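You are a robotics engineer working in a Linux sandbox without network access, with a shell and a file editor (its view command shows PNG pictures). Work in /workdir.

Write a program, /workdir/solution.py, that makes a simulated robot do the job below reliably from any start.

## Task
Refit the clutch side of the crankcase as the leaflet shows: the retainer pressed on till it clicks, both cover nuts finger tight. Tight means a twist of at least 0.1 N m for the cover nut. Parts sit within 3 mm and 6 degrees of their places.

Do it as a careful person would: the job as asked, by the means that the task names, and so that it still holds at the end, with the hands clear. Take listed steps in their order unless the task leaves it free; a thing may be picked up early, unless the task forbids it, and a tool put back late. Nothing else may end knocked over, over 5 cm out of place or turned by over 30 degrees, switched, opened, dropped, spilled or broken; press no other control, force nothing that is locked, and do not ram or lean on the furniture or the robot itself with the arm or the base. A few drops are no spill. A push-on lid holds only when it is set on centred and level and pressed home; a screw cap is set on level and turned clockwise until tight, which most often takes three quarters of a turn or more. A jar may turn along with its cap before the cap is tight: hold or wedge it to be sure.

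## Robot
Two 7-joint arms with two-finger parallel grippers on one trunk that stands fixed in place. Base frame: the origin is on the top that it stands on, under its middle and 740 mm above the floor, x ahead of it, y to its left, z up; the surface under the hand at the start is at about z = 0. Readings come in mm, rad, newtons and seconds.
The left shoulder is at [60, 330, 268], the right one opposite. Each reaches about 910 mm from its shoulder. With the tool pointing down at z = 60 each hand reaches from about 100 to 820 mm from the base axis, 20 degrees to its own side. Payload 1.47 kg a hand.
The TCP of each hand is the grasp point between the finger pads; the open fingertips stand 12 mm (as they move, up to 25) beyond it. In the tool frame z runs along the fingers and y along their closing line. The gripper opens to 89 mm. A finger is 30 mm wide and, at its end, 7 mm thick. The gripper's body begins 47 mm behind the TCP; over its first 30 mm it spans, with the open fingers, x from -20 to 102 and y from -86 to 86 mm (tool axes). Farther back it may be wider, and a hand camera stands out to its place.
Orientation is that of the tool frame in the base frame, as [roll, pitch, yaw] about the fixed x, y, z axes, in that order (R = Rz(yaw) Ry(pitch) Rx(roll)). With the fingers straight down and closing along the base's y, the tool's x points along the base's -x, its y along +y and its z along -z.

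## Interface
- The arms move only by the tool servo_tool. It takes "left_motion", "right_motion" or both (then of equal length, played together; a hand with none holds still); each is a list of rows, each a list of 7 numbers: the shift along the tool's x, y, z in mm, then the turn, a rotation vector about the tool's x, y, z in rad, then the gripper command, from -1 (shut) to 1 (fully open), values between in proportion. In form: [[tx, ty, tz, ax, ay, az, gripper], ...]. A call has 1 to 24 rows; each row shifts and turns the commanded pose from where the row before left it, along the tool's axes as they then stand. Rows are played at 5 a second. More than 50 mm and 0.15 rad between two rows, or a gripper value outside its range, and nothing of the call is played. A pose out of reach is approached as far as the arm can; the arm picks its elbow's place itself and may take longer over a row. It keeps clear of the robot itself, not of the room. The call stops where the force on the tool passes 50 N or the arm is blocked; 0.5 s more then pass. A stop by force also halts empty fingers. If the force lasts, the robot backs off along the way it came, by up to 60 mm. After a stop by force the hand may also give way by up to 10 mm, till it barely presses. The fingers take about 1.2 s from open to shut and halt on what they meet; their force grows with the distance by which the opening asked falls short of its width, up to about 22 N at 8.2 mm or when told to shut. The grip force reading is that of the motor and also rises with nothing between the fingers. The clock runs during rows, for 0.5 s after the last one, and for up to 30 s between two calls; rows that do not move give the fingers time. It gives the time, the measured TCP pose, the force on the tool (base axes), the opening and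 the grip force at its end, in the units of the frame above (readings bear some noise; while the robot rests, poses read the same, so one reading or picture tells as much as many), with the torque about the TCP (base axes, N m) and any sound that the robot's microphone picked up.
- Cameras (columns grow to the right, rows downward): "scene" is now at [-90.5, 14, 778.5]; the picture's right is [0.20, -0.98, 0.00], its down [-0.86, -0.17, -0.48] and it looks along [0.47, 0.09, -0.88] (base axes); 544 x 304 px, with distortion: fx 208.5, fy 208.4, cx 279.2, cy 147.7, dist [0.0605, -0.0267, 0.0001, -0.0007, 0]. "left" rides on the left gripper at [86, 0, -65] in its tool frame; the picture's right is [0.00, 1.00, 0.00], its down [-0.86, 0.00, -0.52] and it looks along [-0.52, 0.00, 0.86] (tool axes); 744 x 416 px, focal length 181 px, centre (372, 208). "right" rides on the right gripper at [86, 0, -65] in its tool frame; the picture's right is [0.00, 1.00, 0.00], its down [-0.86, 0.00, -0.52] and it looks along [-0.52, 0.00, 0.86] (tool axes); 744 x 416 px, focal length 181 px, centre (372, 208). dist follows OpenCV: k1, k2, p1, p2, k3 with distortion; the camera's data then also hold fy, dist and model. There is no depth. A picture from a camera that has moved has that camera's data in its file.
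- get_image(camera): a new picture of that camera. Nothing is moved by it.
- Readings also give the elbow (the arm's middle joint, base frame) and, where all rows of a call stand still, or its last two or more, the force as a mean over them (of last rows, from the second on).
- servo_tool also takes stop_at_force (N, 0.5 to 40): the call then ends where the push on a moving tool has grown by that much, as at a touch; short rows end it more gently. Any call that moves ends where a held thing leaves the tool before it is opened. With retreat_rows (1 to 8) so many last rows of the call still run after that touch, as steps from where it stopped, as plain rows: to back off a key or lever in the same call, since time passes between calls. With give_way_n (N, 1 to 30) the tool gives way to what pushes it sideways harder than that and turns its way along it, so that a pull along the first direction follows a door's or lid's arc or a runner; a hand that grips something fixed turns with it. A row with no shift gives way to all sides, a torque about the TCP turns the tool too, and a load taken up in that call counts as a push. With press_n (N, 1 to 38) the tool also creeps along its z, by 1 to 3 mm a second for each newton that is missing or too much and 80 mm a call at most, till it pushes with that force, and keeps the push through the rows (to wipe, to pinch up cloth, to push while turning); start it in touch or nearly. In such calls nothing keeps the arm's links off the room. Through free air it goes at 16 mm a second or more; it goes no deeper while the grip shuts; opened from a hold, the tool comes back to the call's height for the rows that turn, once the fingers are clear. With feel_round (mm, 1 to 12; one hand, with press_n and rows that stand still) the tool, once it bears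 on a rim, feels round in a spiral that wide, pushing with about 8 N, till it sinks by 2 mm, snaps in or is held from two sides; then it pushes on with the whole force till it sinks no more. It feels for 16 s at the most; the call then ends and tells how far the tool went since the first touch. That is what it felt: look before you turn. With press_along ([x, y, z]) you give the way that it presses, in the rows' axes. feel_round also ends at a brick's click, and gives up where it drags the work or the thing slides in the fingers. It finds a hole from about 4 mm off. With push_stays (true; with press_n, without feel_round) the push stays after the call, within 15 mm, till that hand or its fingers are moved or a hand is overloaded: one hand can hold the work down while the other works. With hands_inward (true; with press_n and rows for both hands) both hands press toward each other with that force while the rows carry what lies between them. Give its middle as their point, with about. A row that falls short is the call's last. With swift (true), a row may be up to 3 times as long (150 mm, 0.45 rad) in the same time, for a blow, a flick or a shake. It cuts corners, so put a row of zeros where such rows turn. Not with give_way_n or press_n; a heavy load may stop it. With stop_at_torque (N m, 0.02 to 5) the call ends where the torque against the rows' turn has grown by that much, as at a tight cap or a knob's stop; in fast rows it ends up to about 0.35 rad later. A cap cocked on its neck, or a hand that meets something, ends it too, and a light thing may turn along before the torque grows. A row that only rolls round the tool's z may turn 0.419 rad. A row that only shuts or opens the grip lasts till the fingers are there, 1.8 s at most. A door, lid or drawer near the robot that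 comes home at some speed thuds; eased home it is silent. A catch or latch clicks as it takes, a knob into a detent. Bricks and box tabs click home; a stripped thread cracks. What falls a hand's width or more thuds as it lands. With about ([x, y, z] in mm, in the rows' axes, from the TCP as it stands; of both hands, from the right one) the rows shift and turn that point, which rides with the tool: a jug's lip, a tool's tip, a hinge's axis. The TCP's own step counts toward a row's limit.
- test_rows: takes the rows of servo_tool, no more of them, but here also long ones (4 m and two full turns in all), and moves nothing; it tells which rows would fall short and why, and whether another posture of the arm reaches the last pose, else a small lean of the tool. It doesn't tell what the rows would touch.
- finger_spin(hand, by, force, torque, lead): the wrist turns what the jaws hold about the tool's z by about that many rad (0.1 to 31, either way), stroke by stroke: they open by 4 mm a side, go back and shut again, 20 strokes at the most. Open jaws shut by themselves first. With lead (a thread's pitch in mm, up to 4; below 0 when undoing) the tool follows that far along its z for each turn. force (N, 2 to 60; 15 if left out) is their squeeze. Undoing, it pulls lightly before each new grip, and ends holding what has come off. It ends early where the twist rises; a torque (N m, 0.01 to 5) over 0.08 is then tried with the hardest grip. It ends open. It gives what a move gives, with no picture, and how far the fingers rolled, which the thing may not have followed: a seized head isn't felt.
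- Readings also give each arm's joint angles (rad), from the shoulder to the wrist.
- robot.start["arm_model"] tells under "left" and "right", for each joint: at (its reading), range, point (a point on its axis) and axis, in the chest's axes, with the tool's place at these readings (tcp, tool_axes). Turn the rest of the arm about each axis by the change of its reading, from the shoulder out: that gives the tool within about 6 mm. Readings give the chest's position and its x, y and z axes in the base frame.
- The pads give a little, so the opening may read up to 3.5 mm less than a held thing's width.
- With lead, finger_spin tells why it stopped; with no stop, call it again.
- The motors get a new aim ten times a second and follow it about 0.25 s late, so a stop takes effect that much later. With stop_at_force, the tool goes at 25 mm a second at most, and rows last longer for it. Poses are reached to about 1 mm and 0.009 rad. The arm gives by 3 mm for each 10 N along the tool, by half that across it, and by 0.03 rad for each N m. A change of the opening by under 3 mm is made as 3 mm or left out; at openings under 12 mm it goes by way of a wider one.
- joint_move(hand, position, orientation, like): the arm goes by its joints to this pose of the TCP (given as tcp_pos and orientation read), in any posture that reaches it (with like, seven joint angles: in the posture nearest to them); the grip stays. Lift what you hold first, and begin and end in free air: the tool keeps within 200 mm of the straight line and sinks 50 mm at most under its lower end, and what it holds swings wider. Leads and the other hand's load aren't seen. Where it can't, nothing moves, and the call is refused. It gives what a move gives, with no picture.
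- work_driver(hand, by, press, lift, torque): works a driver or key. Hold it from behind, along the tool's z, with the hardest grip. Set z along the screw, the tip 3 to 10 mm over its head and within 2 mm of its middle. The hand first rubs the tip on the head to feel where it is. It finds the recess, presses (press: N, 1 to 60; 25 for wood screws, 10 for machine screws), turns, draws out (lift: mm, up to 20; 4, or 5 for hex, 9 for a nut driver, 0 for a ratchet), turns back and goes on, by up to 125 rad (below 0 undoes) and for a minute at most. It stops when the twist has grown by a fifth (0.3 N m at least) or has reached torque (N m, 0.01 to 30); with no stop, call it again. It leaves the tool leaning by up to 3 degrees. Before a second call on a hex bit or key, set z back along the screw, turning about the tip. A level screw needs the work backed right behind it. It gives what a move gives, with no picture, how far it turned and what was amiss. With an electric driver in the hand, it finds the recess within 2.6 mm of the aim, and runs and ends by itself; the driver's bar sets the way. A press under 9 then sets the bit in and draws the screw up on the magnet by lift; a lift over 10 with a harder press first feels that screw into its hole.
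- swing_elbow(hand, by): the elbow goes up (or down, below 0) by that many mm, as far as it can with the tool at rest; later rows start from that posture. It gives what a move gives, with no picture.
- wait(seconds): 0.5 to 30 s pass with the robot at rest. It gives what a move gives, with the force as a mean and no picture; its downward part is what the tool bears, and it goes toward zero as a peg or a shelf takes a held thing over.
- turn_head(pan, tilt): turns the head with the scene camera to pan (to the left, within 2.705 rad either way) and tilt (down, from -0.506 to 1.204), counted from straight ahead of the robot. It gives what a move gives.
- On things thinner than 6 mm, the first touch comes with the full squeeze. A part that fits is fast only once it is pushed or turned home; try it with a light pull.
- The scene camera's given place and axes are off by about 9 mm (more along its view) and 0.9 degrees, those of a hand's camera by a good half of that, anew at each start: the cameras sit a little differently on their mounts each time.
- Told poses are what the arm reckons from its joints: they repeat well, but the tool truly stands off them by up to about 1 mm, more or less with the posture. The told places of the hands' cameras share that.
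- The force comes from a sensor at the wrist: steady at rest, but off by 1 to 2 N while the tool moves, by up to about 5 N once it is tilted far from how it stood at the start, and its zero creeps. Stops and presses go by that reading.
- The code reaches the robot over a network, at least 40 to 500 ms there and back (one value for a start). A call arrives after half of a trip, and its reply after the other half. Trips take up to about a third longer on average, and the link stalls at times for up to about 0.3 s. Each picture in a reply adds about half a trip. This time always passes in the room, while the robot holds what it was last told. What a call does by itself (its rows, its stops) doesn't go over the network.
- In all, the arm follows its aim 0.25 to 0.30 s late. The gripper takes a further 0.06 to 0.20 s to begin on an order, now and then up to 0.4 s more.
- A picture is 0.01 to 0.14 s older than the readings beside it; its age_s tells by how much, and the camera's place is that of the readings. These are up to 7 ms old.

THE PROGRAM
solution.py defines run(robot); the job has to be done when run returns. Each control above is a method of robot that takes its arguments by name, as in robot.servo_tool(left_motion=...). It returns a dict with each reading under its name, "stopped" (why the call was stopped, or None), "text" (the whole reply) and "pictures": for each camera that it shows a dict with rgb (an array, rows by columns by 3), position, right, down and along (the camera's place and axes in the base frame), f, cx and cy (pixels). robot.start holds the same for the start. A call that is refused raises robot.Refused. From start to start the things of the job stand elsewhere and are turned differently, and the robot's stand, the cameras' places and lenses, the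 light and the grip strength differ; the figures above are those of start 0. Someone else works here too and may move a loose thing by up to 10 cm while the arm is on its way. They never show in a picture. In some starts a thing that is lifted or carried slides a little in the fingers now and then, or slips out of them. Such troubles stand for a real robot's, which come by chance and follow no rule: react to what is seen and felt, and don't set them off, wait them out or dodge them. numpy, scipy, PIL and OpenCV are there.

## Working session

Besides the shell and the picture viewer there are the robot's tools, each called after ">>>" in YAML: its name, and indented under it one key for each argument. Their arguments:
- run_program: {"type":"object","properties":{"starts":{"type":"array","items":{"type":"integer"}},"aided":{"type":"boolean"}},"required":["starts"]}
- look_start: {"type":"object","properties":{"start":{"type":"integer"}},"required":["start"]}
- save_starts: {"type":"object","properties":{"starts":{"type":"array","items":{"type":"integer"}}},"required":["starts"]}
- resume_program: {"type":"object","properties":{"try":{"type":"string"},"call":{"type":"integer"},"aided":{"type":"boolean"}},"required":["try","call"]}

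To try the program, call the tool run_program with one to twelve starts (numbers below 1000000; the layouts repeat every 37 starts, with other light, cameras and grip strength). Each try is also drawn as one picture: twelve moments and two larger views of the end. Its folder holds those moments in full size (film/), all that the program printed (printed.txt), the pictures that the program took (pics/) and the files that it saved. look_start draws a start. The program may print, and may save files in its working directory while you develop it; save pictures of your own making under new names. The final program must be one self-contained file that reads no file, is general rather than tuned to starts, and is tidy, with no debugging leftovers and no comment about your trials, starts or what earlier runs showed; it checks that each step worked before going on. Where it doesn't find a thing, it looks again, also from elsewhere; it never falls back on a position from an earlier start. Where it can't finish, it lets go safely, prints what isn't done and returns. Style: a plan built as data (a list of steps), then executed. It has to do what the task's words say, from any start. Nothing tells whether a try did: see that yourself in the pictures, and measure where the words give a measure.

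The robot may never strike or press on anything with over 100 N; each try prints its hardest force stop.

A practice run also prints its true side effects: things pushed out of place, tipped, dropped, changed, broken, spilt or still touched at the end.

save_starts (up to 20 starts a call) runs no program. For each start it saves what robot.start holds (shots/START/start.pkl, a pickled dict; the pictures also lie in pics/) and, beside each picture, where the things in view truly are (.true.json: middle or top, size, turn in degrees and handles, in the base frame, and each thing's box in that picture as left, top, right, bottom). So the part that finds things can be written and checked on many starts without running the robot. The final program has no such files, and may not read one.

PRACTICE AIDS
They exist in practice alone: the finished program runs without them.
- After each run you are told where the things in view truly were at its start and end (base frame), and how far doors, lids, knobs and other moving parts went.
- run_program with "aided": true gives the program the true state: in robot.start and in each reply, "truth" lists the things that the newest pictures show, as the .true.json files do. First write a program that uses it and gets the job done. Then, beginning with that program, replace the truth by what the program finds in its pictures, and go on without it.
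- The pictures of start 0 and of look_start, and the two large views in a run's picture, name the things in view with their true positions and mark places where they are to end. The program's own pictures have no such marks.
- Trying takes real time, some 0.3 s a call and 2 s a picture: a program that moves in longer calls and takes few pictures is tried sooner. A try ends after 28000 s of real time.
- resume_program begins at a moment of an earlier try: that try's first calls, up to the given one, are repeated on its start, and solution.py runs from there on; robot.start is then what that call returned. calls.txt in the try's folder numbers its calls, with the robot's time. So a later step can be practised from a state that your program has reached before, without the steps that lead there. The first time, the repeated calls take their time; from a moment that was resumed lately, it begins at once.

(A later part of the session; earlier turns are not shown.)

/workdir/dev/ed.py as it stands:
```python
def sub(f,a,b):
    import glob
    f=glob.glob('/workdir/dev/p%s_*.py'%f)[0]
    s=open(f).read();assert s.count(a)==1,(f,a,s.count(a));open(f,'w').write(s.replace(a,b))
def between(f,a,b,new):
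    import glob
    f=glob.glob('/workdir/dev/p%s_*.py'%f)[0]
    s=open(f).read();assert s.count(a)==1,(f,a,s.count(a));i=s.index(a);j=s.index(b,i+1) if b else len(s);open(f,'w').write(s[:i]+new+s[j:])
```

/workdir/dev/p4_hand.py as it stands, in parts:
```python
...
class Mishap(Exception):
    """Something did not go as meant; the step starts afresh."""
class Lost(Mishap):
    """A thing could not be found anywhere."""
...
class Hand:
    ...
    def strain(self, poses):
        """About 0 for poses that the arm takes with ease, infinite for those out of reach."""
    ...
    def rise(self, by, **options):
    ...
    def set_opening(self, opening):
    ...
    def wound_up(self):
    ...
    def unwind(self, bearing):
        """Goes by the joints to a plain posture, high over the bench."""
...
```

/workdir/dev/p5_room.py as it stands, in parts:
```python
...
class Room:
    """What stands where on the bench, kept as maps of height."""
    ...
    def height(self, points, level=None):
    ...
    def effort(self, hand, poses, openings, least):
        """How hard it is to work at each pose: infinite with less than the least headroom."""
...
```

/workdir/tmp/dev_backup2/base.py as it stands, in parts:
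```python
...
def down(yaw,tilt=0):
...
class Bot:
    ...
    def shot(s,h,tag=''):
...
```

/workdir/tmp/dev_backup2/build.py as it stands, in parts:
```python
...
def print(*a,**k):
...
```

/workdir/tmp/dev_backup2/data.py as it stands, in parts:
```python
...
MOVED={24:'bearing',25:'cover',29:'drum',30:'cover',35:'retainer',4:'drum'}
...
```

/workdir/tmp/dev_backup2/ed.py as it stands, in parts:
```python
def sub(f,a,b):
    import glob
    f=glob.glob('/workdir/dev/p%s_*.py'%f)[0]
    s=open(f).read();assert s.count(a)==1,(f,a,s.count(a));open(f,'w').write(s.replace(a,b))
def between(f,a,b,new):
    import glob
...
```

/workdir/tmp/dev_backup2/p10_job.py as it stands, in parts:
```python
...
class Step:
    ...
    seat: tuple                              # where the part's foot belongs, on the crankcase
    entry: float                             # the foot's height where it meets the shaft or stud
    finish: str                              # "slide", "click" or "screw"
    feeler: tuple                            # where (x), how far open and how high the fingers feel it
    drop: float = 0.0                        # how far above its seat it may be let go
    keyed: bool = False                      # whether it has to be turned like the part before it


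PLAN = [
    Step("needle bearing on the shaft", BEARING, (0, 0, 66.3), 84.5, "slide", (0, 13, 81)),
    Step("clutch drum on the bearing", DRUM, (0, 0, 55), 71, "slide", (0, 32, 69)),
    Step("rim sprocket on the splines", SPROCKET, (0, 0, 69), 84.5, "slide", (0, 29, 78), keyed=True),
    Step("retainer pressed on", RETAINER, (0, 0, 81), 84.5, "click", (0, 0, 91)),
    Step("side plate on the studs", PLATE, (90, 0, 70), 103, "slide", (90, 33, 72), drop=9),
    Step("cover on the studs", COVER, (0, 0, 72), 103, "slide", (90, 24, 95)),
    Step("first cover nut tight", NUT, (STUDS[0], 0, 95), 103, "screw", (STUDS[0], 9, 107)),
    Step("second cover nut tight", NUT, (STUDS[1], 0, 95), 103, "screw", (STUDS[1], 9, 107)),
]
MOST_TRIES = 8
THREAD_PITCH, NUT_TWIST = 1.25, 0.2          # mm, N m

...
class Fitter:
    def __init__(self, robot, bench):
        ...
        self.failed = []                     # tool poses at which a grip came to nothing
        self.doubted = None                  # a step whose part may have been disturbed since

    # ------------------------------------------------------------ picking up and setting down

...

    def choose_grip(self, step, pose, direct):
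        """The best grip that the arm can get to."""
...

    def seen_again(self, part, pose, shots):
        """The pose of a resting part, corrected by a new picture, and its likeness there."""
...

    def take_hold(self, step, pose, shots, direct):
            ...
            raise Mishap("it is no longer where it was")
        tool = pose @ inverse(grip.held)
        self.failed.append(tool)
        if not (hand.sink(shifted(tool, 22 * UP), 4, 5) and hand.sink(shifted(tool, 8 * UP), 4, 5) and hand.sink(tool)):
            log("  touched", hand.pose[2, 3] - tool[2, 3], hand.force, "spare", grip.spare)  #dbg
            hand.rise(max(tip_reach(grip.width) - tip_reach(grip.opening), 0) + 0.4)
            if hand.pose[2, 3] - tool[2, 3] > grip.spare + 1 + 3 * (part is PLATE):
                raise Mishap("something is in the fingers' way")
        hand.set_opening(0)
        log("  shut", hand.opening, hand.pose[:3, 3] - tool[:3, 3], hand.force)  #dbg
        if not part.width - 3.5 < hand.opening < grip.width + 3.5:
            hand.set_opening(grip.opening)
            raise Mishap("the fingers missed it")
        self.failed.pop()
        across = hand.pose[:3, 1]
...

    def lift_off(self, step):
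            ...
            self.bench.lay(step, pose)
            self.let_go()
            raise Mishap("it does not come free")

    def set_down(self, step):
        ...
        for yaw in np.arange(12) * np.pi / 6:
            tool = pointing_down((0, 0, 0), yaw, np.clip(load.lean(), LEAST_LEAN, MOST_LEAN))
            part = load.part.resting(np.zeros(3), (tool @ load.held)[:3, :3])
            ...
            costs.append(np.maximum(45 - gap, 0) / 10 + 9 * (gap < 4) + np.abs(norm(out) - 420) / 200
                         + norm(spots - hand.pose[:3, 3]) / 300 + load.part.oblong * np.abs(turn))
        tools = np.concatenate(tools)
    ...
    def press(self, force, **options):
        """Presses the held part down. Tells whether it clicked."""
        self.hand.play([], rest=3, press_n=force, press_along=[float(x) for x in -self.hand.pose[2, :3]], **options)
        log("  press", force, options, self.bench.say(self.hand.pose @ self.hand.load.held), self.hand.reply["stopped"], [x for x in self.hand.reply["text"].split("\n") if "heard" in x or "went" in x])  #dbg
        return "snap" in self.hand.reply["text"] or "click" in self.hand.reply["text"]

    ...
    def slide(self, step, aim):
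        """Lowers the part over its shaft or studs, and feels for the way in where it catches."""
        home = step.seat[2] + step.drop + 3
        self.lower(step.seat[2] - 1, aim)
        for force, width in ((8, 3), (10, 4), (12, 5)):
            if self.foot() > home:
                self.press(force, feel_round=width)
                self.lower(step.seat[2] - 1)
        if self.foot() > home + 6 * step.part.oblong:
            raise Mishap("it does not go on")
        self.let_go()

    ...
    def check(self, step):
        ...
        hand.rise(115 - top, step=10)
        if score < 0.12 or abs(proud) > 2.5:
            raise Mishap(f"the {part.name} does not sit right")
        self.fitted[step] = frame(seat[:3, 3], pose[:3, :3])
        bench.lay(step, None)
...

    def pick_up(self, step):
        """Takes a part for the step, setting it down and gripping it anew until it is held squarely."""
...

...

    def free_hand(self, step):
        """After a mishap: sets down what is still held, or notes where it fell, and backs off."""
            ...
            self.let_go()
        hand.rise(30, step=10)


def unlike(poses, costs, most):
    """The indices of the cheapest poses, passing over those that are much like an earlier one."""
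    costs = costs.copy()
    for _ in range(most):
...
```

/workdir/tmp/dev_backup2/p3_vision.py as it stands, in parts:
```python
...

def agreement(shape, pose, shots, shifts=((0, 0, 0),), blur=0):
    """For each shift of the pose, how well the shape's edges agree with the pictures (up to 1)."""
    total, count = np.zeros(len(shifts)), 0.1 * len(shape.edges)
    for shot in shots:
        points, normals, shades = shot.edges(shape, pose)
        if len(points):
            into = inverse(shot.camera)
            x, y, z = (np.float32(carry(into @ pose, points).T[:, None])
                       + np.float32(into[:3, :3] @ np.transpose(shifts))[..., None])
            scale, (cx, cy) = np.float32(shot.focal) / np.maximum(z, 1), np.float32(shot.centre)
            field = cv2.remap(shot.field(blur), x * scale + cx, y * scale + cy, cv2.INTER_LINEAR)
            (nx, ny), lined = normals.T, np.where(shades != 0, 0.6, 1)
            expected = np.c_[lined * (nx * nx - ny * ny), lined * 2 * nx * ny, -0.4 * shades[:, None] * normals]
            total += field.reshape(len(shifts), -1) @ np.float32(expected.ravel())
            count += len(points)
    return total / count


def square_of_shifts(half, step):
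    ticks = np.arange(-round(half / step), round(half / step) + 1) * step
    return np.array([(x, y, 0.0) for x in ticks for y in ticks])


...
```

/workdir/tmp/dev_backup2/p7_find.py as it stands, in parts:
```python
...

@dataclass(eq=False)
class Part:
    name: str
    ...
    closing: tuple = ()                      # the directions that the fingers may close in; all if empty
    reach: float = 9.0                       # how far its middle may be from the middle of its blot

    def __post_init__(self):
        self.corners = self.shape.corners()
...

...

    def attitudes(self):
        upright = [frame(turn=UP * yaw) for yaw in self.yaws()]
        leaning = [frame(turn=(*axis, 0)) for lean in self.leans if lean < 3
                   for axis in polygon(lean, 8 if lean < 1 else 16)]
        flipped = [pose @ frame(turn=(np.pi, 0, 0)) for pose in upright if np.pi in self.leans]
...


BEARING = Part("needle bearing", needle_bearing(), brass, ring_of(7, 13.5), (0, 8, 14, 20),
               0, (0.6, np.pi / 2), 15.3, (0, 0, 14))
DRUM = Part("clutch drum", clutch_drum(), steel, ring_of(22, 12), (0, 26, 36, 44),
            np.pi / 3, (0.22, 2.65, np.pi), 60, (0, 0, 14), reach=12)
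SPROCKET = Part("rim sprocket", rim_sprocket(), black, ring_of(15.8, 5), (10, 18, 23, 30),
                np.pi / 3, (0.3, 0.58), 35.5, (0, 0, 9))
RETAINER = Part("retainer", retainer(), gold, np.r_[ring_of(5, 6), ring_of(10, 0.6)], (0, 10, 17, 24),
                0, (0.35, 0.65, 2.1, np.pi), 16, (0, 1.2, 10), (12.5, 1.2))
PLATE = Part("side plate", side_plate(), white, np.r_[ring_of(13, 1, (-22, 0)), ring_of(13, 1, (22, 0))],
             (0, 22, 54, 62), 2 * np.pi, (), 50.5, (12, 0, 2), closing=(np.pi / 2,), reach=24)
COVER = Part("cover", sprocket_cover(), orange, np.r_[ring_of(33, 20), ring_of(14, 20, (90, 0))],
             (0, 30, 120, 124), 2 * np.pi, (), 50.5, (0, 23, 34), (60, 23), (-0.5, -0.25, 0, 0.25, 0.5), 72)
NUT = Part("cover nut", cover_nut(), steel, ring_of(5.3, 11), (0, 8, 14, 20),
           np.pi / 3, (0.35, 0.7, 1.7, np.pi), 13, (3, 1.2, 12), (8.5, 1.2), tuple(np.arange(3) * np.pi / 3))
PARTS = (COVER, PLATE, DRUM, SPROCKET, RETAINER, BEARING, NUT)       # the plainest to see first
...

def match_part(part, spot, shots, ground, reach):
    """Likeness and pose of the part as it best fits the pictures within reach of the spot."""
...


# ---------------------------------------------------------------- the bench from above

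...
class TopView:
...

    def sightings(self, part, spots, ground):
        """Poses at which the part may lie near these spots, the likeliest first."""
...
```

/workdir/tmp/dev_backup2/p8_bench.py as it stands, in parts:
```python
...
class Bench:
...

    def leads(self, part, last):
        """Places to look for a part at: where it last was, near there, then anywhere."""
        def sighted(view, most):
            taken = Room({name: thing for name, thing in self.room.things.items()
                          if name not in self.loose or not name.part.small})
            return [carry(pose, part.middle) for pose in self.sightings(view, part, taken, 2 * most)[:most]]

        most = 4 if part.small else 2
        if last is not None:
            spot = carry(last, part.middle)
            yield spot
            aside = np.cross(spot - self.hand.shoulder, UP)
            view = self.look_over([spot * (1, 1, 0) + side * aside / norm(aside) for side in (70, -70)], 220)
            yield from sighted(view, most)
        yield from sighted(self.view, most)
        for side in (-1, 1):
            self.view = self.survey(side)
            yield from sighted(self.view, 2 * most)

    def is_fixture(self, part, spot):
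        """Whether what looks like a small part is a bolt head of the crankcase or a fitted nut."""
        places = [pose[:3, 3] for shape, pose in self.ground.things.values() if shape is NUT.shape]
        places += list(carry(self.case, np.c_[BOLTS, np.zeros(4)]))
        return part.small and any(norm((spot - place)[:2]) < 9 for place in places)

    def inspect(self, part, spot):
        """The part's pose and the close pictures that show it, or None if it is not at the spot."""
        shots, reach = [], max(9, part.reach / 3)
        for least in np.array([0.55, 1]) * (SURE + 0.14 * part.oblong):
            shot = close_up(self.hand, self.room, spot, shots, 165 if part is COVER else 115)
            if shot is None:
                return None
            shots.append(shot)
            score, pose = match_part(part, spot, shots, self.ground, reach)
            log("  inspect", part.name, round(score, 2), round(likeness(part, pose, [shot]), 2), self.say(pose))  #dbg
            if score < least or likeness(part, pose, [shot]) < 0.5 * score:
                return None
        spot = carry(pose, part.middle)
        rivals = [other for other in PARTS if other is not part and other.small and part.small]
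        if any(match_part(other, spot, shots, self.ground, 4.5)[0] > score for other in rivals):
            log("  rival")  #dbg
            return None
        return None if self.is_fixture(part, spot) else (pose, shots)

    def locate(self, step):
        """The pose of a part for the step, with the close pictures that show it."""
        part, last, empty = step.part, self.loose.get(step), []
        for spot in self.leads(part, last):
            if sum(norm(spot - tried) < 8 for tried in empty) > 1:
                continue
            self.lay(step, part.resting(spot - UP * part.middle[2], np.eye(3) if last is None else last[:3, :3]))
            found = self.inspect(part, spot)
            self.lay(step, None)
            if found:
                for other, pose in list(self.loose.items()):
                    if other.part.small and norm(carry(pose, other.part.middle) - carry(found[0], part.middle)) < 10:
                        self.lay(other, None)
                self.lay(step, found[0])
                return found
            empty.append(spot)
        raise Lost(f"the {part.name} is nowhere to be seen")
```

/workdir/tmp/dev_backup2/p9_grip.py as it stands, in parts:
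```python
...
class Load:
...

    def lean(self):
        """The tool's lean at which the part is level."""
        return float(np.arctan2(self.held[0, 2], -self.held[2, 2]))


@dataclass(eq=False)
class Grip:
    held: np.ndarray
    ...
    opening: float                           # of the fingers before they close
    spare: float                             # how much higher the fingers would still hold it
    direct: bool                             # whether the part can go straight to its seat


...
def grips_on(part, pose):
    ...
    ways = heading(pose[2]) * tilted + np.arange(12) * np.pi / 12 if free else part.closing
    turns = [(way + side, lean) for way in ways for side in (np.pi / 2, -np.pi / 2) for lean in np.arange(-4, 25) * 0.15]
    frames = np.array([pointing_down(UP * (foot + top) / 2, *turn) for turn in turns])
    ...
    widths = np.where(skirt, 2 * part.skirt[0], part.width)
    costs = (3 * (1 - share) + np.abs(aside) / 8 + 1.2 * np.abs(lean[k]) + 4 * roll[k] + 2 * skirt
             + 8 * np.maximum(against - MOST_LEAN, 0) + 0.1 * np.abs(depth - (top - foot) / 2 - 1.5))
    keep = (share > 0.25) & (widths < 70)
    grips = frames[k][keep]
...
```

```bash
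cd /workdir/dev; cat > fix2.py <<'E'
from ed import *
# parts
sub(7,'''    reach: float = 9.0                       # how far its middle may be from the middle of its blot
''','''    reach: float = 9.0                       # how far its middle may be from the middle of its blot
    ends: int = 1                            # 2 if it fits either way up
''')
sub(7,'''    def attitudes(self):
''','''    def righting(self, lean):
        """The tool's lean that sets the part level, when it is held at this lean to its axis."""
        return wrap(lean - 0.28, 2 * np.pi / self.ends) + 0.28

    def attitudes(self):
''')
sub(7,"0, (0.6, np.pi / 2), 15.3, (0, 0, 14))","0, (0.55, 1.05, np.pi / 2), 15.3, (0, 0, 14), ends=2)")
sub(7,"(0.22, 2.65, np.pi), 60","(0.22, 0.55, 0.95, 2.65, np.pi), 60")
sub(7,"(0.3, 0.58), 35.5, (0, 0, 9))","(0.3, 0.58, 1.05, np.pi / 2), 35.5, (0, 0, 9), ends=2)")
sub(7,"(0.35, 0.65, 2.1, np.pi)","(0.35, 0.65, 1.2, 2.1, 2.7, np.pi)")
sub(7,"2 * np.pi, (), 50.5, (12, 0, 2)","2 * np.pi, (0.2, 0.42, 0.7), 50.5, (12, 0, 2)")
sub(7,"2 * np.pi, (), 50.5, (0, 23, 34)","2 * np.pi, (0.12, 0.26, 0.45), 50.5, (0, 23, 34)")
sub(7,"(0.35, 0.7, 1.7, np.pi)","(0.35, 0.7, 1.2, 1.7, 2.5, np.pi)")
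sub(7,"polygon(lean, 8 if lean < 1 else 16)","polygon(lean, 8 if np.sin(lean) < 0.6 else 16)")
between(7,'def match_part(','# ---------------------------------------------------------------- the bench from above','''def places_near(part, spot, ground, reach, step):
    """Where the part's lowest point may be: on the ground around it, or as high as the spot suggests."""
    places = spot * (1, 1, 0) + square_of_shifts(reach, step)
    under = ground.height(places[:, None] + np.r_[ring_of(part.size[1] / 2, 0), [(0, 0, 0)]])
    under = np.c_[under, np.full(len(places), spot[2] - part.middle[2] - 5)]
    levels = np.arange(0, under.max() + 12, 3.0)[:, None, None]
    return (places + levels * UP)[(np.abs(levels - under - 5) < 7).any(-1)]


def match_part(part, spot, shots, ground, reach):
    """Likeness and pose of the part as it best fits the pictures within reach of the spot."""
    step = max(1.5, reach / 6)
    places = places_near(part, spot, ground, reach, step)
    start = np.r_[spot[:2], places[:, 2].max()]

    def matches(turns, keep):
        poses = [part.resting(start, turn[:3, :3]) for turn in turns]
        for _, pose in best_match(part.shape, poses, shots, places - start, 0.4 * step, keep):
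            tilt = 0.2 if abs(pose[2, 2]) < 0.999 else 0
            pose = refine(part.shape, pose, shots, (5, 5, 4, tilt, tilt, 0.2), (1.5 + 0.5 * step, 2))
            tilt = max(tilt, 0.05 * part.oblong)
            pose = refine(part.shape, spun(part, pose, shots), shots, (3, 3, 3, tilt, tilt, 0.2), (2, 1.5, 1.5))
            yield likeness(part, pose, shots) - oddness(part, pose, ground), pose

    upright, leaning, flipped = part.attitudes()
    found = list(matches(upright, 2))
    if part.oblong:
        yaws = [heading(pose[:, 0]) + turn for _, pose in found for turn in (0, np.pi)]
        leaning = [frame(turn=UP * yaw) @ lean for yaw in yaws for lean in leaning]
    return max([*found, *matches(leaning, 5), *matches(flipped, 1)], key=lambda match: match[0])


''')
between(7,'    def sightings(self, part, spots, ground):',None,'''    def match(self, part, spot, ground, reach):
        shots = [shot for shot in self.shots if shot.open_to(spot[None] + 10 * UP)[0]]
        shots = sorted(shots, key=lambda shot: norm(shot.camera[:3, 3] - spot))[:3]
        return match_part(part, spot, shots, ground, reach)

    def sightings(self, part, spots, ground):
        """Poses at which the part may lie near these spots, the likeliest first."""
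        found = []
        for merit, spot in spots:
            score, pose = self.match(part, spot, ground, part.reach)
            found.append((merit ** 2 * score, pose))
        return [pose for rank, pose in sorted(found, key=lambda match: -match[0]) if rank > 0.002]

    def comb(self, part, around, radius, ground):
        """The best match in each tile that is not bare bench, from a spot outward."""
        reach = max(part.reach, 12)
        cells = int(2 * reach / CELL)
        cluttered = ndimage.uniform_filter(np.float32(self.on_bench & self.seen & ~self.green), cells) > 0.08
        spots = self.points[::cells, ::cells][cluttered[::cells, ::cells]]
        spots[:, 2] = ground.height(spots)
        away = norm((spots - around)[:, :2])
        for k in np.argsort(away)[:(away < radius).sum()]:
            yield self.match(part, spots[k], ground, reach)
''')
E
python fix2.py; cat > t_comb.py <<'E'
from off import *
from vw import shots
import sys
run,L,part,t0,t1,site=sys.argv[1],int(sys.argv[2]),BY[sys.argv[3]],float(sys.argv[4]),float(sys.argv[5]),eval(sys.argv[6])
b,f,m=bench(L)
S=shots(run);b.case=calibrate(S[0].hand,b.case,S[:3]) if 0 else b.case
for st in PLAN[:int(sys.argv[7])]: b.lay(st,None);b.fix(st,st.part.shape,b.case@frame(st.seat),st.part.shape)
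S=[x for x in S if t0<=x.time<=t1]
for x in S: x.screens=list(b.hand.screens.values());print(x.time,carry(inverse(b.case),x.camera[:3,3]))
v=TopView(b.case,b.ground,b.green,S);t=time.time();R=[]
for sc,p in v.comb(part,carry(b.case,site),110,b.ground): R.append((sc,len(R),b.say(p)))
print(len(R),time.time()-t)
for r in sorted(R)[::-1][:6]: print(r)
E
grep -A12 "slipped" ../runs/020_start44/debug.txt | cut -c1-150 | head -16; python - <<'E'
from vw import shots
print([(round(x.time),x.tag[:6]) for x in shots('020_start44')][15:45])
E
```

```text
!! rim sprocket on the splines: it slipped out of the fingers
STEP rim sprocket on the splines 262
  inspect rim sprocket 0.07 0.07 [ 2.9  0.  81.8] tilt 0.0 yaw -175.8
  inspect rim sprocket 0.13 0.13 [151.1  58.4  30.7] tilt 0.0 yaw -157.8
  inspect rim sprocket 0.07 0.07 [445.8 173.    2.8] tilt 0.0 yaw 146.3
  inspect rim sprocket 0.01 0.01 [ 76.4 127.5  11.7] tilt 0.0 yaw -174.3
  inspect rim sprocket 0.13 0.13 [149.1 -50.6  19.7] tilt 0.0 yaw 139.7
  inspect rim sprocket 0.11 0.15 [133.   56.9  20.7] tilt 12.5 yaw 146.2
  inspect rim sprocket 0.22 0.26 [587.6  -9.   23.8] tilt 37.4 yaw 136.2
  inspect rim sprocket 0.2 0.16 [579.4 -13.1  12.6] tilt 0.0 yaw 152.3
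  inspect rim sprocket 0.1 0.14 [ 409.9 -269.2   14.1] tilt 21.4 yaw 141.3
  inspect rim sprocket 0.06 0.1 [-73.9   5.8  27.2] tilt 37.1 yaw 143.3
  inspect rim sprocket 0.1 0.1 [135.8 -49.2  16.8] tilt 0.0 yaw -143.3
[(127, 'needle'), (139, 'clutch'), (146, 'clutch'), (154, 'clutch'), (162, 'clutch'), (176, 'clutch'), (183, 'clutch'), (191, 'clutch'), (199, 'clutch'), (204, 'clutch'), (222, 'clutch'), (235, 'rim sp'), (243, 'rim sp'), (248, 'rim sp'), (256, 'rim sp'), (264, 'rim sp'), (267, 'rim sp'), (269, 'rim sp'), (275, 'rim sp'), (280, 'rim sp'), (290, 'rim sp'), (293, 'rim sp'), (301, 'rim sp'), (304, 'rim sp'), (307, 'rim sp'), (310, 'rim sp'), (314, 'rim sp'), (317, 'rim sp'), (323, 'rim sp'), (337, 'rim sp')]
```

```bash
cd /workdir/dev; python t_comb.py 020_start44 7 sprocket 265 270 "(0,0,0)" 2; python t_comb.py 020_start44 7 nut 265 270 "(0,0,0)" 2 | tail -6;  python t_comb.py 020_start44 7 bearing 265 270 "(0,0,0)" 2 | tail -6 | head -3; python t_comb.py 020_start44 7 plate 265 270 "(0,0,0)" 2 | tail -7 | head -4; grep "seen side" ../runs/020_start63/debug.txt; python t_comb.py 020_start63 26 plate 393 399 "(268,-182,0)" 4
```

```text
266.8 [ 39.12  60.94 218.88]
269.1 [-44.68 -52.04 218.5 ]
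57 56.05738592147827
(np.float64(0.626071728334414), 5, '[18.  38.5 58.1] tilt 14.6 yaw 127.3')
(np.float64(0.5861090099772874), 9, '[17.3 35.7 61. ] tilt 30.6 yaw 132.5')
(np.float64(0.5446848930962043), 22, '[  6.  -63.9  85.1] tilt 91.0 yaw 179.7')
(np.float64(0.5401584735866108), 35, '[ 6.5 66.4 88.1] tilt 88.2 yaw 179.3')
(np.float64(0.5300876180408071), 26, '[ 11.3 -63.9  83.6] tilt 90.8 yaw -179.4')
(np.float64(0.5257008685128748), 24, '[ -9.1 -56.3  72.2] tilt 83.7 yaw 173.4')
(np.float64(0.5355316800618807), 36, '[-14.2  56.6  27.2] tilt 91.5 yaw 179.2')
(np.float64(0.5287859001683596), 44, '[-76.8 -57.9  12.7] tilt 0.0 yaw 178.9')
(np.float64(0.4989216594110041), 34, '[-73.9 -57.1  29.4] tilt 180.0 yaw 117.5')
(np.float64(0.49809575741395523), 24, '[-21.4 -56.3  24.5] tilt 89.0 yaw 178.6')
(np.float64(0.45279087737873147), 19, '[-27.1  56.3  25.8] tilt 89.6 yaw -173.4')
(np.float64(0.43263509190927524), 35, '[ 4.  55.2 71.1] tilt 94.1 yaw 173.5')
(np.float64(0.163144273557863), 24, '[-17.  -56.9   6.3] tilt 85.7 yaw 177.8')
(np.float64(0.1524493209412109), 28, '[-40.9  55.5  17.4] tilt 91.0 yaw -177.7')
(np.float64(0.13999280354623017), 45, '[-83.2 -16.   34.7] tilt 102.6 yaw 76.8')
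16 38.75317096710205
(np.float64(0.5014730310440063), 14, '[88.1  4.9 84.1] tilt 16.2 yaw -1.7')
(np.float64(0.4484763717651367), 11, '[-65.3 -23.2  32. ] tilt 35.2 yaw -92.5')
(np.float64(0.332958101818909), 15, '[89.9  5.6 71.3] tilt 4.5 yaw 3.3')
seen side plate on the studs [ 266.9 -183.6   21.6] tilt 0.7 yaw 33.6
395.4 [ 198.92 -155.25  230.4 ]
397.9 [ 328.94 -205.51  230.29]
12 26.293977737426758
(np.float64(0.5021297867224297), 0, '[ 245.7 -154.6   10.2] tilt 26.3 yaw 37.0')
(np.float64(0.18903284572419665), 4, '[ 244.8 -148.7   25.8] tilt 22.2 yaw -137.2')
(np.float64(0.13910118197597562), 6, '[ 233.  -161.4   21.4] tilt 2.8 yaw -133.3')
(np.float64(0.09012868298753807), 2, '[ 263.4 -201.6   10. ] tilt 3.7 yaw -142.4')
(np.float64(0.08187487862326881), 11, '[ 335.4 -128.7   32. ] tilt 27.1 yaw -155.5')
(np.float64(0.07982354898435537), 3, '[ 263.3 -201.6   10.4] tilt 4.7 yaw -142.2')
```

```bash
cd /workdir/dev; cat > fix3.py <<'E'
from ed import *
between(3,'def agreement(','def square_of_shifts','''def agreement(shape, pose, shots, shifts=((0, 0, 0),), blur=0):
    """For each shift of the pose, how well the shape's edges agree with the pictures (up to 1).
    Edges of all directions count alike, so that mere stripes agree with nothing."""
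    total, count = np.zeros(len(shifts)), 0.1 * len(shape.edges)
    for shot in shots:
        points, normals, shades = shot.edges(shape, pose)
        if len(points):
            into = inverse(shot.camera)
            x, y, z = (np.float32(carry(into @ pose, points).T[:, None])
                       + np.float32(into[:3, :3] @ np.transpose(shifts))[..., None])
            scale, (cx, cy) = np.float32(shot.focal) / np.maximum(z, 1), np.float32(shot.centre)
            field = cv2.remap(shot.field(blur), x * scale + cx, y * scale + cy, cv2.INTER_LINEAR)
            (nx, ny), lined = normals.T, np.where(shades != 0, 0.6, 1)[:, None]
            ways = np.c_[nx * nx - ny * ny, 2 * nx * ny]
            weights = np.exp(-1.6 * ways @ ways.mean(0))
            expected = np.c_[lined * ways, -0.4 * shades[:, None] * normals] * (weights / weights.mean())[:, None]
            total += field.reshape(len(shifts), -1) @ np.float32(expected.ravel())
            count += len(points)
    return total / count


''')
E
python fix3.py;  python t_comb.py 020_start44 7 sprocket 265 270 "(0,0,0)" 2 | tail -7 & python t_comb.py 020_start44 7 nut 265 270 "(0,0,0)" 2 | tail -7; wait
```

```text
57 103.58297491073608
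(np.float64(0.5443984157045813), 44, '[-76.8 -57.9  12.7] tilt 0.0 yaw 178.9')
(np.float64(0.4996567353172038), 34, '[-73.9 -57.1  29.4] tilt 180.0 yaw 117.5')
(np.float64(0.45585172348560776), 41, '[-77.1  58.5  12.5] tilt 37.4 yaw 137.3')
(np.float64(0.29934424030385753), 24, '[-18.4 -56.3  27.3] tilt 88.8 yaw 178.1')
(np.float64(0.29664538041279526), 50, '[-79.3 -50.4  25.9] tilt 88.5 yaw 176.4')
(np.float64(0.2753431894484883), 5, '[18.9 38.6 55.8] tilt 31.9 yaw 137.8')
57 106.98161292076111
(np.float64(0.6222853452860103), 5, '[18.  38.5 58.1] tilt 14.6 yaw 127.3')
(np.float64(0.5596415804460716), 9, '[17.5 36.8 53. ] tilt 0.0 yaw 127.6')
(np.float64(0.24378511297291725), 26, '[ 18.7 -66.5  34. ] tilt 85.2 yaw -177.5')
(np.float64(0.231174354392265), 49, '[ 86.4 -55.8  28.7] tilt 64.8 yaw 172.5')
(np.float64(0.19039282508335834), 24, '[-14.3 -63.6  86.6] tilt 90.8 yaw 179.4')
(np.float64(0.18784947328662738), 22, '[  4.3 -65.9  42.4] tilt 85.9 yaw 176.0')
```

```bash
cd /workdir/dev; OMP_NUM_THREADS=1 OPENBLAS_NUM_THREADS=1 python -m cProfile -s tottime t_comb.py 020_start44 7 nut 265 270 "(0,0,0)" 2 | head -32 | cut -c1-150
```

```text
266.8 [ 39.12  60.94 218.88]
269.1 [-44.68 -52.04 218.5 ]
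57 52.46434426307678
(np.float64(0.5443984157045813), 44, '[-76.8 -57.9  12.7] tilt 0.0 yaw 178.9')
(np.float64(0.4996567353172038), 34, '[-73.9 -57.1  29.4] tilt 180.0 yaw 117.5')
(np.float64(0.45585172348560776), 41, '[-77.1  58.5  12.5] tilt 37.4 yaw 137.3')
(np.float64(0.29934424030385753), 24, '[-18.4 -56.3  27.3] tilt 88.8 yaw 178.1')
(np.float64(0.29664538041279526), 50, '[-79.3 -50.4  25.9] tilt 88.5 yaw 176.4')
(np.float64(0.2753431894484883), 5, '[18.9 38.6 55.8] tilt 31.9 yaw 137.8')
         8623605 function calls (8604735 primitive calls) in 55.747 seconds

   Ordered by: internal time

   ncalls  tottime  percall  cumtime  percall filename:lineno(function)
     6384   10.959    0.002   40.336    0.006 p3_vision.py:101(agreement)
    20214   10.291    0.001   10.291    0.001 {remap}
   123944   10.242    0.000   12.903    0.000 p1_geom.py:143(hides)
   491346    2.814    0.000    2.814    0.000 {method 'reduce' of 'numpy.ufunc' objects}
   395318    2.509    0.000    2.622    0.000 p1_geom.py:28(carry)
    13874    1.354    0.000   16.199    0.001 p3_vision.py:51(open_to)
   198519    1.305    0.000    2.926    0.000 p1_geom.py:24(inverse)
    32989    1.097    0.000    1.419    0.000 _index_tricks_impl.py:344(__getitem__)
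    64935    0.919    0.000    2.388    0.000 p3_vision.py:41(pixels)
    13049    0.889    0.000    5.725    0.000 p1_geom.py:151(seen_from)
   248028    0.839    0.000    1.145    0.000 _twodim_base_impl.py:176(eye)
    13049    0.834    0.000   23.618    0.002 p3_vision.py:61(edges)
   241444    0.801    0.000    2.337    0.000 p1_geom.py:15(frame)
   729144    0.610    0.000    0.610    0.000 {built-in method numpy.asarray}
     3344    0.540    0.000    1.984    0.001 p3_vision.py:80(nearest_edges)
    13049    0.464    0.000    1.493    0.000 numeric.py:1556(cross)
      912    0.459    0.001   10.614    0.012 p3_vision.py:136(adjust)
    13049    0.419    0.000    3.596    0.000 p1_geom.py:165(shows)
```

```bash
cd /workdir/dev; cat > fix4.py <<'E'
from ed import *
between(8,'    def leads(self, part, last):','    def is_fixture','''    def leads(self, part, last):
        """Places to look for a part at: where it last was, near there, then anywhere."""
        def sighted(view, most):
            taken = Room({name: thing for name, thing in self.room.things.items()
                          if name not in self.loose or not name.part.small})
            return [carry(pose, part.middle) for pose in self.sightings(view, part, taken, 2 * most)[:most]]

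        def combed(view, around, radius):
            support = Room({name: thing for name, thing in self.room.things.items()
                            if name in self.ground.things or name in self.loose and not name.part.small})
            weak = []
            for score, pose in view.comb(part, around, radius, support) if part is not COVER else ():
                middle = carry(pose, part.middle)
                if score > 0.15: log("  comb", round(score, 2), self.say(pose))  #dbg
                if score > SURE and not self.is_fixture(part, middle):
                    yield middle
                elif score > 0.15 and not self.is_fixture(part, middle):
                    weak.append((score, middle))
            yield from (middle for _, middle in sorted(weak, key=lambda match: -match[0])[:2])

        most = 4 if part.small else 2
        if last is not None:
            spot = carry(last, part.middle)
            yield spot
            view = self.look_over(np.c_[polygon(75, 3, spot[:2]), np.zeros(3)], 170 + 0.4 * spot[2])
            yield from sighted(view, most // 2)
            yield from combed(view, spot, 100)
            yield from sighted(view, most)
        yield from sighted(self.view, most)
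        self.view = self.survey(-1)
        yield from sighted(self.view, 2 * most)
        view = self.look_over(carry(self.case, np.c_[BASE_PLATE * (0.8, 1.3), np.zeros(4)]), 190)
        yield from combed(view, carry(self.case, (45, 0, 0)), 170)
        self.view = self.survey(1)
        yield from sighted(self.view, 2 * most)

''')
between(8,'    def inspect(self, part, spot):',None,'''    def inspect(self, part, spot):
        """The part's pose and the close pictures that show it, or None if it is not at the spot."""
        shots, reach, sure = [], max(9, part.reach / 3), SURE + 0.1 * part.oblong
        score, pose = 0, None
        while len(shots) < 2 and (shot := close_up(self.hand, self.room, spot, shots, 165 if part is COVER else 115)):
            shots.append(shot)
            score, pose = match_part(part, spot, shots, self.ground, reach)
            log("  inspect", part.name, round(score, 2), round(likeness(part, pose, [shot]), 2), self.say(pose))  #dbg
            if score < 0.55 * sure or likeness(part, pose, [shot]) < 0.4 * score:
                return None
        if score < sure:
            return None
        spot = carry(pose, part.middle)
        rivals = [other for other in PARTS if other is not part and other.small and part.small]
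        if any(match_part(other, spot, shots, self.ground, 4.5)[0] > score for other in rivals):
            log("  rival")  #dbg
            return None
        return None if self.is_fixture(part, spot) else (pose, shots)

    def locate(self, step):
        """The pose of a part for the step, with the close pictures that show it."""
        part, last, empty = step.part, self.loose.get(step), []
        self.lay(step, None)
        for spot in self.leads(part, last):
            if sum(norm(spot - tried) < 8 for tried in empty) > 1:
                continue
            self.lay(step, part.resting(spot - UP * part.middle[2], np.eye(3) if last is None else last[:3, :3]))
            found = self.inspect(part, spot)
            self.lay(step, None)
            if found:
                for other, pose in list(self.loose.items()):
                    if other.part.small and norm(carry(pose, other.part.middle) - carry(found[0], part.middle)) < 10:
                        self.lay(other, last if other.part is part else None)
                self.lay(step, found[0])
                return found
            empty.append(spot)
        self.lay(step, last)
        raise Lost(f"the {part.name} is nowhere to be seen")
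''')
# grips
between(9,'    def lean(self):','@dataclass(eq=False)\nclass Grip','''    def lean(self):
        """The tool's lean, within its limits, at which the part is nearest to level."""
        lean = self.part.righting(np.arctan2(self.held[0, 2], -self.held[2, 2]))
        return float(np.clip(lean, LEAST_LEAN, MOST_LEAN))


''')
sub(9,"for lean in np.arange(-4, 25) * 0.15]","for lean in np.arange(-18, 24) * 0.15]")
sub(9,'''    costs = (3 * (1 - share) + np.abs(aside) / 8 + 1.2 * np.abs(lean[k]) + 4 * roll[k] + 2 * skirt
             + 8 * np.maximum(against - MOST_LEAN, 0) + 0.1 * np.abs(depth - (top - foot) / 2 - 1.5))
''','''    righting = part.righting(against)
    costs = (3 * (1 - share) + np.abs(aside) / 8 + 1.2 * np.abs(lean[k]) + 4 * roll[k] + 2 * skirt
             + 8 * np.abs(righting - np.clip(righting, LEAST_LEAN, MOST_LEAN))
             + 0.1 * np.abs(depth - (top - foot) / 2 - 1.5) + 0.8 * np.maximum(5.5 - depth - (top - foot) / 2, 0))
''')
E
python fix4.py; cat > t_reg.py <<'E'
"""regression of the finders on the stored layouts"""
from off import *
VERB[0]=False
for n in map(int,sys.argv[1:]):
    b,f,m=bench(n);h=b.hand;t=time.time()
    r=Rob(n);h0=[Hand(r,x) for x in('left','right')];first=[Shot(x,r.start['pictures'][x.name],89) for x in h0]
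    cs=max(find_crankcase(s)[0] for s in first)
    sh=m['survey'][:3];sv=[x.screens for x in sh]
    for x in sh: x.screens=[]
    cal=min(agreement(CASE,b.case,[x])[0] for x in sh)
    ls,lp=find_leaflet(b.case,sh+[Shot(h,r.start['pictures'][h.name],89)])
    for x,s in zip(sh,sv): x.screens=s
    true=dict(b.loose)
    for st in true: b.lay(st,None)
    out=[]
    for part in PARTS:
        waiting=[s for s in PLAN if s.part is part];most=7 if part is NUT else 1 if part.oblong else 3
        got=b.sightings(b.view,part,b.room,most)[:len(waiting)]
        for st,p in zip(waiting,got): b.lay(st,p)
        for st in waiting:
            if st in true and min([norm((carry(p,part.middle)-carry(true[st],part.middle))[:2]) for p in got]+[999])>9: out.append('MISS '+part.name)
    cl=[]
    for k,(nm,tt,ss) in enumerate(m['parts']):
        if (n,k) in F and len(ss)>=2 and MOVED.get(n)!=nm:
            part=BY[nm];sc,p=match_part(part,carry(F[n,k],part.middle)+(2,-2,0),ss[:2],b.ground,max(9,part.reach/3))
            d=norm(carry(p,part.middle)-carry(F[n,k],part.middle));dt=np.degrees(np.arccos(min(1,abs(p[:3,2]@F[n,k][:3,2]) if part.ends==2 else p[:3,2]@F[n,k][:3,2])))
            cl.append('%s%.2f'%(nm[:2],sc)+('(d%.1f t%.0f/%.0f)'%(d,dt,np.degrees(tilt_of(p))) if d>1.2 or dt>5 else ''))
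    print(n,'case %.2f cal %.2f leaf %.2f %.0f'%(cs,cal,ls,norm(lp[:3,3]-m['leaf'][:3,3])),out,' '.join(cl),'%.0fs'%(time.time()-t),flush=True)
E
export OMP_NUM_THREADS=1 OPENBLAS_NUM_THREADS=1; (python t_reg.py $(seq 0 2 36) > ../tmp/o1 2>&1 &  python t_reg.py $(seq 1 2 35) > ../tmp/o2 2>&1; wait); cat ../tmp/o1 ../tmp/o2 | sort -n
```

```text
Still running in the background as job /tmp/bash_jobs.1000/00cef6a283af (pid 5871).
```

```bash
cd /workdir/dev; cat > fix5.py <<'E'
from ed import *
sub(9,'''    spare: float                             # how much higher the fingers would still hold it
''','''    spare: float                             # how much higher the fingers would still hold it
    doubt: float                             # by how much the width may turn out otherwise
''')
between(10,'''    entry: float ''','MOST_TRIES','''    entry: float                             # the foot's height where it meets the shaft or stud
    finish: str                              # "slide", "click" or "screw"
    feeler: tuple                            # where (x), how far open and how high the fingers feel it
    engaged: float = 0.0                     # a height of the foot below which nothing can catch it
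    drop: float = 0.0                        # how far above its seat it may be let go
    keyed: bool = False                      # whether it has to be turned like the part before it


PLAN = [
    Step("needle bearing on the shaft", BEARING, (0, 0, 66.3), 84.5, "slide", (0, 13, 81), 76),
    Step("clutch drum on the bearing", DRUM, (0, 0, 55), 71, "slide", (0, 32, 69), 65),
    Step("rim sprocket on the splines", SPROCKET, (0, 0, 69), 84.5, "slide", (0, 29, 78), 76.5, keyed=True),
    Step("retainer pressed on", RETAINER, (0, 0, 81), 84.5, "click", (0, 0, 91)),
    Step("side plate on the studs", PLATE, (90, 0, 70), 103, "slide", (90, 33, 72), 87, drop=9),
    Step("cover on the studs", COVER, (0, 0, 72), 103, "slide", (90, 24, 95), 84),
    Step("first cover nut tight", NUT, (STUDS[0], 0, 95), 103, "screw", (STUDS[0], 9, 107)),
    Step("second cover nut tight", NUT, (STUDS[1], 0, 95), 103, "screw", (STUDS[1], 9, 107)),
]
''')
between(10,'    def choose_grip(self, step, pose, direct):','    def seen_again','''    def best_grip(self, step, pose, direct):
        """The best grip on the part that the arm can get to, if there is any."""
        hand, room, part = self.hand, self.room, step.part
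        grips, leans, widths, spares, costs = grips_on(part, pose)
        tools = pose @ grips
        direct = direct & (widths == part.width) & (part.oblong or (tilt_of(pose) < LEVEL) & (leans == 0))
        costs += hand.strain(tools)
        for failed in self.failed:
            costs += 1.5 * (norm(tools[:, :3, 3] - failed[:3, 3]) < 25) * (tools[:, :3, 1] @ failed[:3, 1]) ** 8
        order = np.argsort(costs + DETOUR * ~direct)[:np.isfinite(costs).sum()]
        least = -3 if self.lies_flat(part, pose) else 1.2
        for first in range(0, len(order), 1200):
            batch = order[first:first + 1200]
            efforts = np.full((len(batch), 2), np.inf)
            for width in np.unique(widths[batch]):
                same = widths[batch] == width
                for narrow in (0, 1):
                    openings = width + 2, width + JAW_PLAY / (1 + narrow)
                    efforts[same, narrow] = room.effort(hand, tools[batch[same]], openings, least) + narrow
            total, later = costs[batch] + efforts.min(1), np.full(len(batch), np.inf)
            hopeful = [k for k in np.argsort(total) if direct[batch[k]] and np.isfinite(total[k])][:300]
            if hopeful:
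                later[hopeful] = self.seat_efforts(step, grips[batch[hopeful]]).min(1)
            total += np.where(np.isfinite(later), later, DETOUR + later.min(initial=DETOUR))
            for k in unlike(tools[batch], total, 10):
                best = batch[k]
                opening = widths[best] + JAW_PLAY / (1 + efforts[k].argmin())
                if self.can_reach(tools[best], 35, opening):
                    log("  grip", "cost %.2f" % total[k], "lean %.2f" % leans[best], "tool", self.bench.say(tools[best]), "held", inverse(grips[best])[:3, 3], "open", opening, "later %.1f" % later[k])  #dbg
                    return Grip(inverse(grips[best]), widths[best], opening, spares[best], 3.5, later[k] < np.inf)
        return None

    def choose_grip(self, step, pose, direct):
        """A proper grip or, failing that, one that takes the part as if it stood upright."""
        part = step.part
        grip = self.best_grip(step, pose, direct)
        if grip is None and tilt_of(pose) > LEVEL:
            under = np.r_[carry(pose, part.middle)[:2], carry(pose, part.corners)[:, 2].min()]
            upright = part.resting(under, UP * heading(pose[:, 0]))
            if grip := self.best_grip(step, upright, False):
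                log("  as a lump")  #dbg
                grip.held, grip.doubt = grip.held @ inverse(upright) @ pose, 0.45 * part.width + 2
        if grip is None:
            raise Mishap("no grip on it is in reach")
        return grip

    def lies_flat(self, part, pose):
        """Whether it is the thin plate with no room for the fingertips under its edge."""
        corners = carry(pose, part.corners)
        return part is PLATE and (corners[:, 2] - self.bench.ground.height(corners)).min() < 3

''')
sub(10,'''            log("  touched", hand.pose[2, 3] - tool[2, 3], hand.force, "spare", grip.spare)  #dbg
            hand.rise(max(tip_reach(grip.width) - tip_reach(grip.opening), 0) + 0.4)
            if hand.pose[2, 3] - tool[2, 3] > grip.spare + 1 + 3 * (part is PLATE):
                raise Mishap("something is in the fingers' way")
        hand.set_opening(0)
''','''            log("  touched", hand.pose[2, 3] - tool[2, 3], hand.force, "spare", grip.spare)  #dbg
            hand.rise(max(tip_reach(grip.width) - tip_reach(grip.opening), 0) + 0.4)
            if hand.pose[2, 3] - tool[2, 3] > grip.spare + 1 + 4 * flat:
                raise Mishap("something is in the fingers' way")
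        if flat:
            self.press(3)
            hand.asked = 0
            self.press(3)
        hand.set_opening(0)
''')
sub(10,'''        tool = pose @ inverse(grip.held)
        self.failed.append(tool)
''','''        tool, flat = pose @ inverse(grip.held), self.lies_flat(part, pose)
        self.failed.append(tool)
''')
sub(10,"if not part.width - 3.5 < hand.opening < grip.width + 3.5:","if not part.width - grip.doubt < hand.opening < grip.width + grip.doubt:")
sub(10,'''        log("  press", force, options, self.bench.say(self.hand.pose @ self.hand.load.held),''','''        log("  press", force, options, self.bench.say(self.hand.pose @ (self.hand.load.held if self.hand.load else np.eye(4))),''')
sub(10,'"""Presses the held part down. Tells whether it clicked."""','"""Presses straight down. Tells whether something clicked."""')
sub(10,'''            self.let_go()
            raise Mishap("it does not come free")''','''            self.let_go()
            self.stuck = step
            raise Mishap("it does not come free")''')
sub(10,'''        self.doubted = None                  # a step whose part may have been disturbed since
''','''        self.doubted = None                  # a step whose part may have been disturbed since
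        self.stuck = None                    # a step whose part has withstood a pull
''')
sub(10,"np.clip(load.lean(), LEAST_LEAN, MOST_LEAN)","load.lean()")
sub(10,'''                         + norm(spots - hand.pose[:3, 3]) / 300 + load.part.oblong * np.abs(turn))''',
'''                         + norm(spots - hand.pose[:3, 3]) / 400 + norm(spots - case[:3, 3]) / 300
                         + load.part.oblong * np.abs(turn))''')
between(10,'''        home = step.seat[2] + step.drop + 3''','''        self.let_go()

    def click''','''        self.lower(step.seat[2] - 1, aim)
        for force, width, height in ((8, 3, step.seat[2] + step.drop + 3), (10, 4, step.engaged), (12, 5, step.engaged)):
            if self.foot() > height:
                self.press(force, feel_round=width)
                self.lower(step.seat[2] - 1)
        if self.foot() > step.engaged:
            raise Mishap("it does not go on")
''')
between(10,'    def pick_up(self, step):','    def free_hand','''    def is_home(self, step, pose):
        """Whether a part that was found on the crankcase needs no more than a check."""
        seats = self.seats(step)
        near = norm(seats[0, :3, 3] - pose[:3, 3]) < 3 and np.abs(seats - pose)[:, :3, :3].max((1, 2)).min() < 0.14
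        return near and (step.finish == "slide" or step.finish == "click" and self.stuck is step)

    def pick_up(self, step, trust):
        """Takes a part for the step, setting it down and gripping it anew until it is held squarely.
        With `trust`, a part that is found at home stays there."""
        for _ in range(6):
            pose, shots = self.bench.locate(step)
            if tilt_of(pose) < LEVEL:
                pose = frame(pose[:3, 3], UP * heading(pose[:, 0]))
            if trust and self.is_home(step, pose):
                return
            off_seat = norm((pose[:3, 3] - carry(self.bench.case, step.seat))[:2])
            at_seat = pose[2, 3] > 50 and off_seat < 15 + step.part.size[1] / 2
            if self.doubted and not at_seat:
                doubted, self.doubted = self.doubted, None
                self.check(doubted)
                continue
            direct = self.take_hold(step, pose, shots, not at_seat)
            if step.finish == "screw" and at_seat and off_seat < 4:
                self.unscrew(step)
            self.lift_off(step)
            if direct:
                return
            self.set_down(step)
        raise Mishap("it could not be gripped squarely")

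    def fit(self, step):
        self.pick_up(step, trust=self.rejected is not step)
        if self.hand.load:
            self.rejected = None
            aim = self.line_up(step)
            self.doubted = step_before(step)
            self.bench.loose[step] = self.seats(step)[0]
            getattr(self, step.finish)(step, aim)
        self.check(step)
        self.doubted = None

''')
sub(10,'''        self.stuck = None  ''','''        self.rejected = None                 # a step whose part has failed its check
        self.stuck = None  ''')
sub(10,'''        if score < 0.12 or abs(proud) > 2.5:
''','''        if score < 0.12 or abs(proud) > 2.5:
            self.rejected = step
''')
sub(10,'''        hand.rise(30, step=10)


def unlike''','''        hand.rise(30, step=10)
        if hand.wound_up():
            hand.unwind(heading(self.bench.case[:3, 3] - hand.shoulder))


def unlike''')
E
cat ../tmp/o1 ../tmp/o2 | sort -n
```

```text
0 case 0.70 cal 0.69 leaf 0.75 1 [] nu0.70 pl0.88 co0.80 be0.73 nu0.58 dr0.70 sp0.62 re0.67 59s
1 case 0.63 cal 0.69 leaf 0.77 1 [] co0.82 pl0.87 nu0.67 nu0.60 be0.63 re0.70 dr0.70 sp0.70 64s
2 case 0.70 cal 0.66 leaf 0.77 1 [] co0.80 pl0.86 nu0.61 nu0.55 be0.75 re0.70 sp0.71 dr0.72 56s
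3 case 0.67 cal 0.68 leaf 0.79 1 [] co0.82 pl0.83 nu0.61 nu0.60 sp0.57 re0.69 dr0.68 be0.51 54s
4 case 0.72 cal 0.67 leaf 0.76 1 [] be0.56 sp0.68 re0.68 nu0.63 pl0.92 nu0.64 co0.46(d34.1 t0/0) 52s
5 case 0.68 cal 0.70 leaf 0.71 1 [] sp0.73 re0.68 be0.25 dr0.75 nu0.61 nu0.49(d0.3 t5/38) pl0.87 co0.78 55s
6 case 0.73 cal 0.68 leaf 0.77 1 ['MISS cover nut'] nu0.69 nu0.64 co0.69 pl0.87 be0.63 dr0.63 re0.60 sp0.55 45s
7 case 0.70 cal 0.69 leaf 0.79 1 [] co0.81 pl0.85 nu0.60 nu0.60 be0.82 sp0.67 re0.66 dr0.63 52s
8 case 0.75 cal 0.67 leaf 0.76 1 [] dr0.74 sp0.76 be0.72 re0.68 pl0.88 nu0.52 co0.80 nu0.69 59s
9 case 0.71 cal 0.70 leaf 0.75 1 [] co0.82 pl0.86 nu0.55 sp0.70 nu0.64 dr0.70 be0.65 re0.59 53s
10 case 0.68 cal 0.69 leaf 0.74 1 ['MISS cover nut'] nu0.28 co0.83 pl0.84 nu0.59 re0.62 be0.58 dr0.72 sp0.67 57s
11 case 0.63 cal 0.66 leaf 0.77 1 [] co0.77 nu0.56 nu0.56 pl0.86 dr0.73 be0.71 sp0.63 re0.71 53s
12 case 0.69 cal 0.67 leaf 0.77 1 [] co0.82 pl0.91 nu0.62 nu0.57 sp0.66 dr0.67 be0.57 re0.65 62s
13 case 0.69 cal 0.66 leaf 0.79 1 [] co0.82 pl0.87 re0.79 nu0.66 nu0.60 dr0.65 sp0.69 be0.78 55s
14 case 0.64 cal 0.64 leaf 0.81 1 [] nu0.60 co0.78 pl0.83 nu0.70 re0.69 dr0.70 be0.69 sp0.65 60s
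15 case 0.71 cal 0.71 leaf 0.75 1 ['MISS retainer', 'MISS needle bearing'] co0.82 pl0.89 nu0.55 nu0.66 re0.75 be0.72 sp0.70 dr0.75 51s
16 case 0.66 cal 0.66 leaf 0.79 1 [] co0.72 nu0.50 pl0.86 re0.70 nu0.60 dr0.67 be0.71 sp0.64 60s
17 case 0.68 cal 0.68 leaf 0.76 1 [] co0.82 pl0.92 nu0.59 nu0.64 be0.68 dr0.73 re0.70 sp0.62 69s
18 case 0.65 cal 0.71 leaf 0.78 1 [] co0.81 pl0.79 nu0.60 nu0.62 sp0.57 be0.69 re0.64 dr0.78 50s
19 case 0.67 cal 0.72 leaf 0.75 1 [] dr0.74 sp0.43 re0.69 be0.62 nu0.57 nu0.60 pl0.90 co0.82 59s
20 case 0.77 cal 0.70 leaf 0.76 1 [] co0.81 pl0.89 nu0.64 nu0.64 dr0.67 sp0.63 be0.57 re0.70 61s
21 case 0.70 cal 0.69 leaf 0.78 1 [] nu0.59 co0.83 pl0.91 nu0.74 re0.63 sp0.42 dr0.69 be0.73 73s
```

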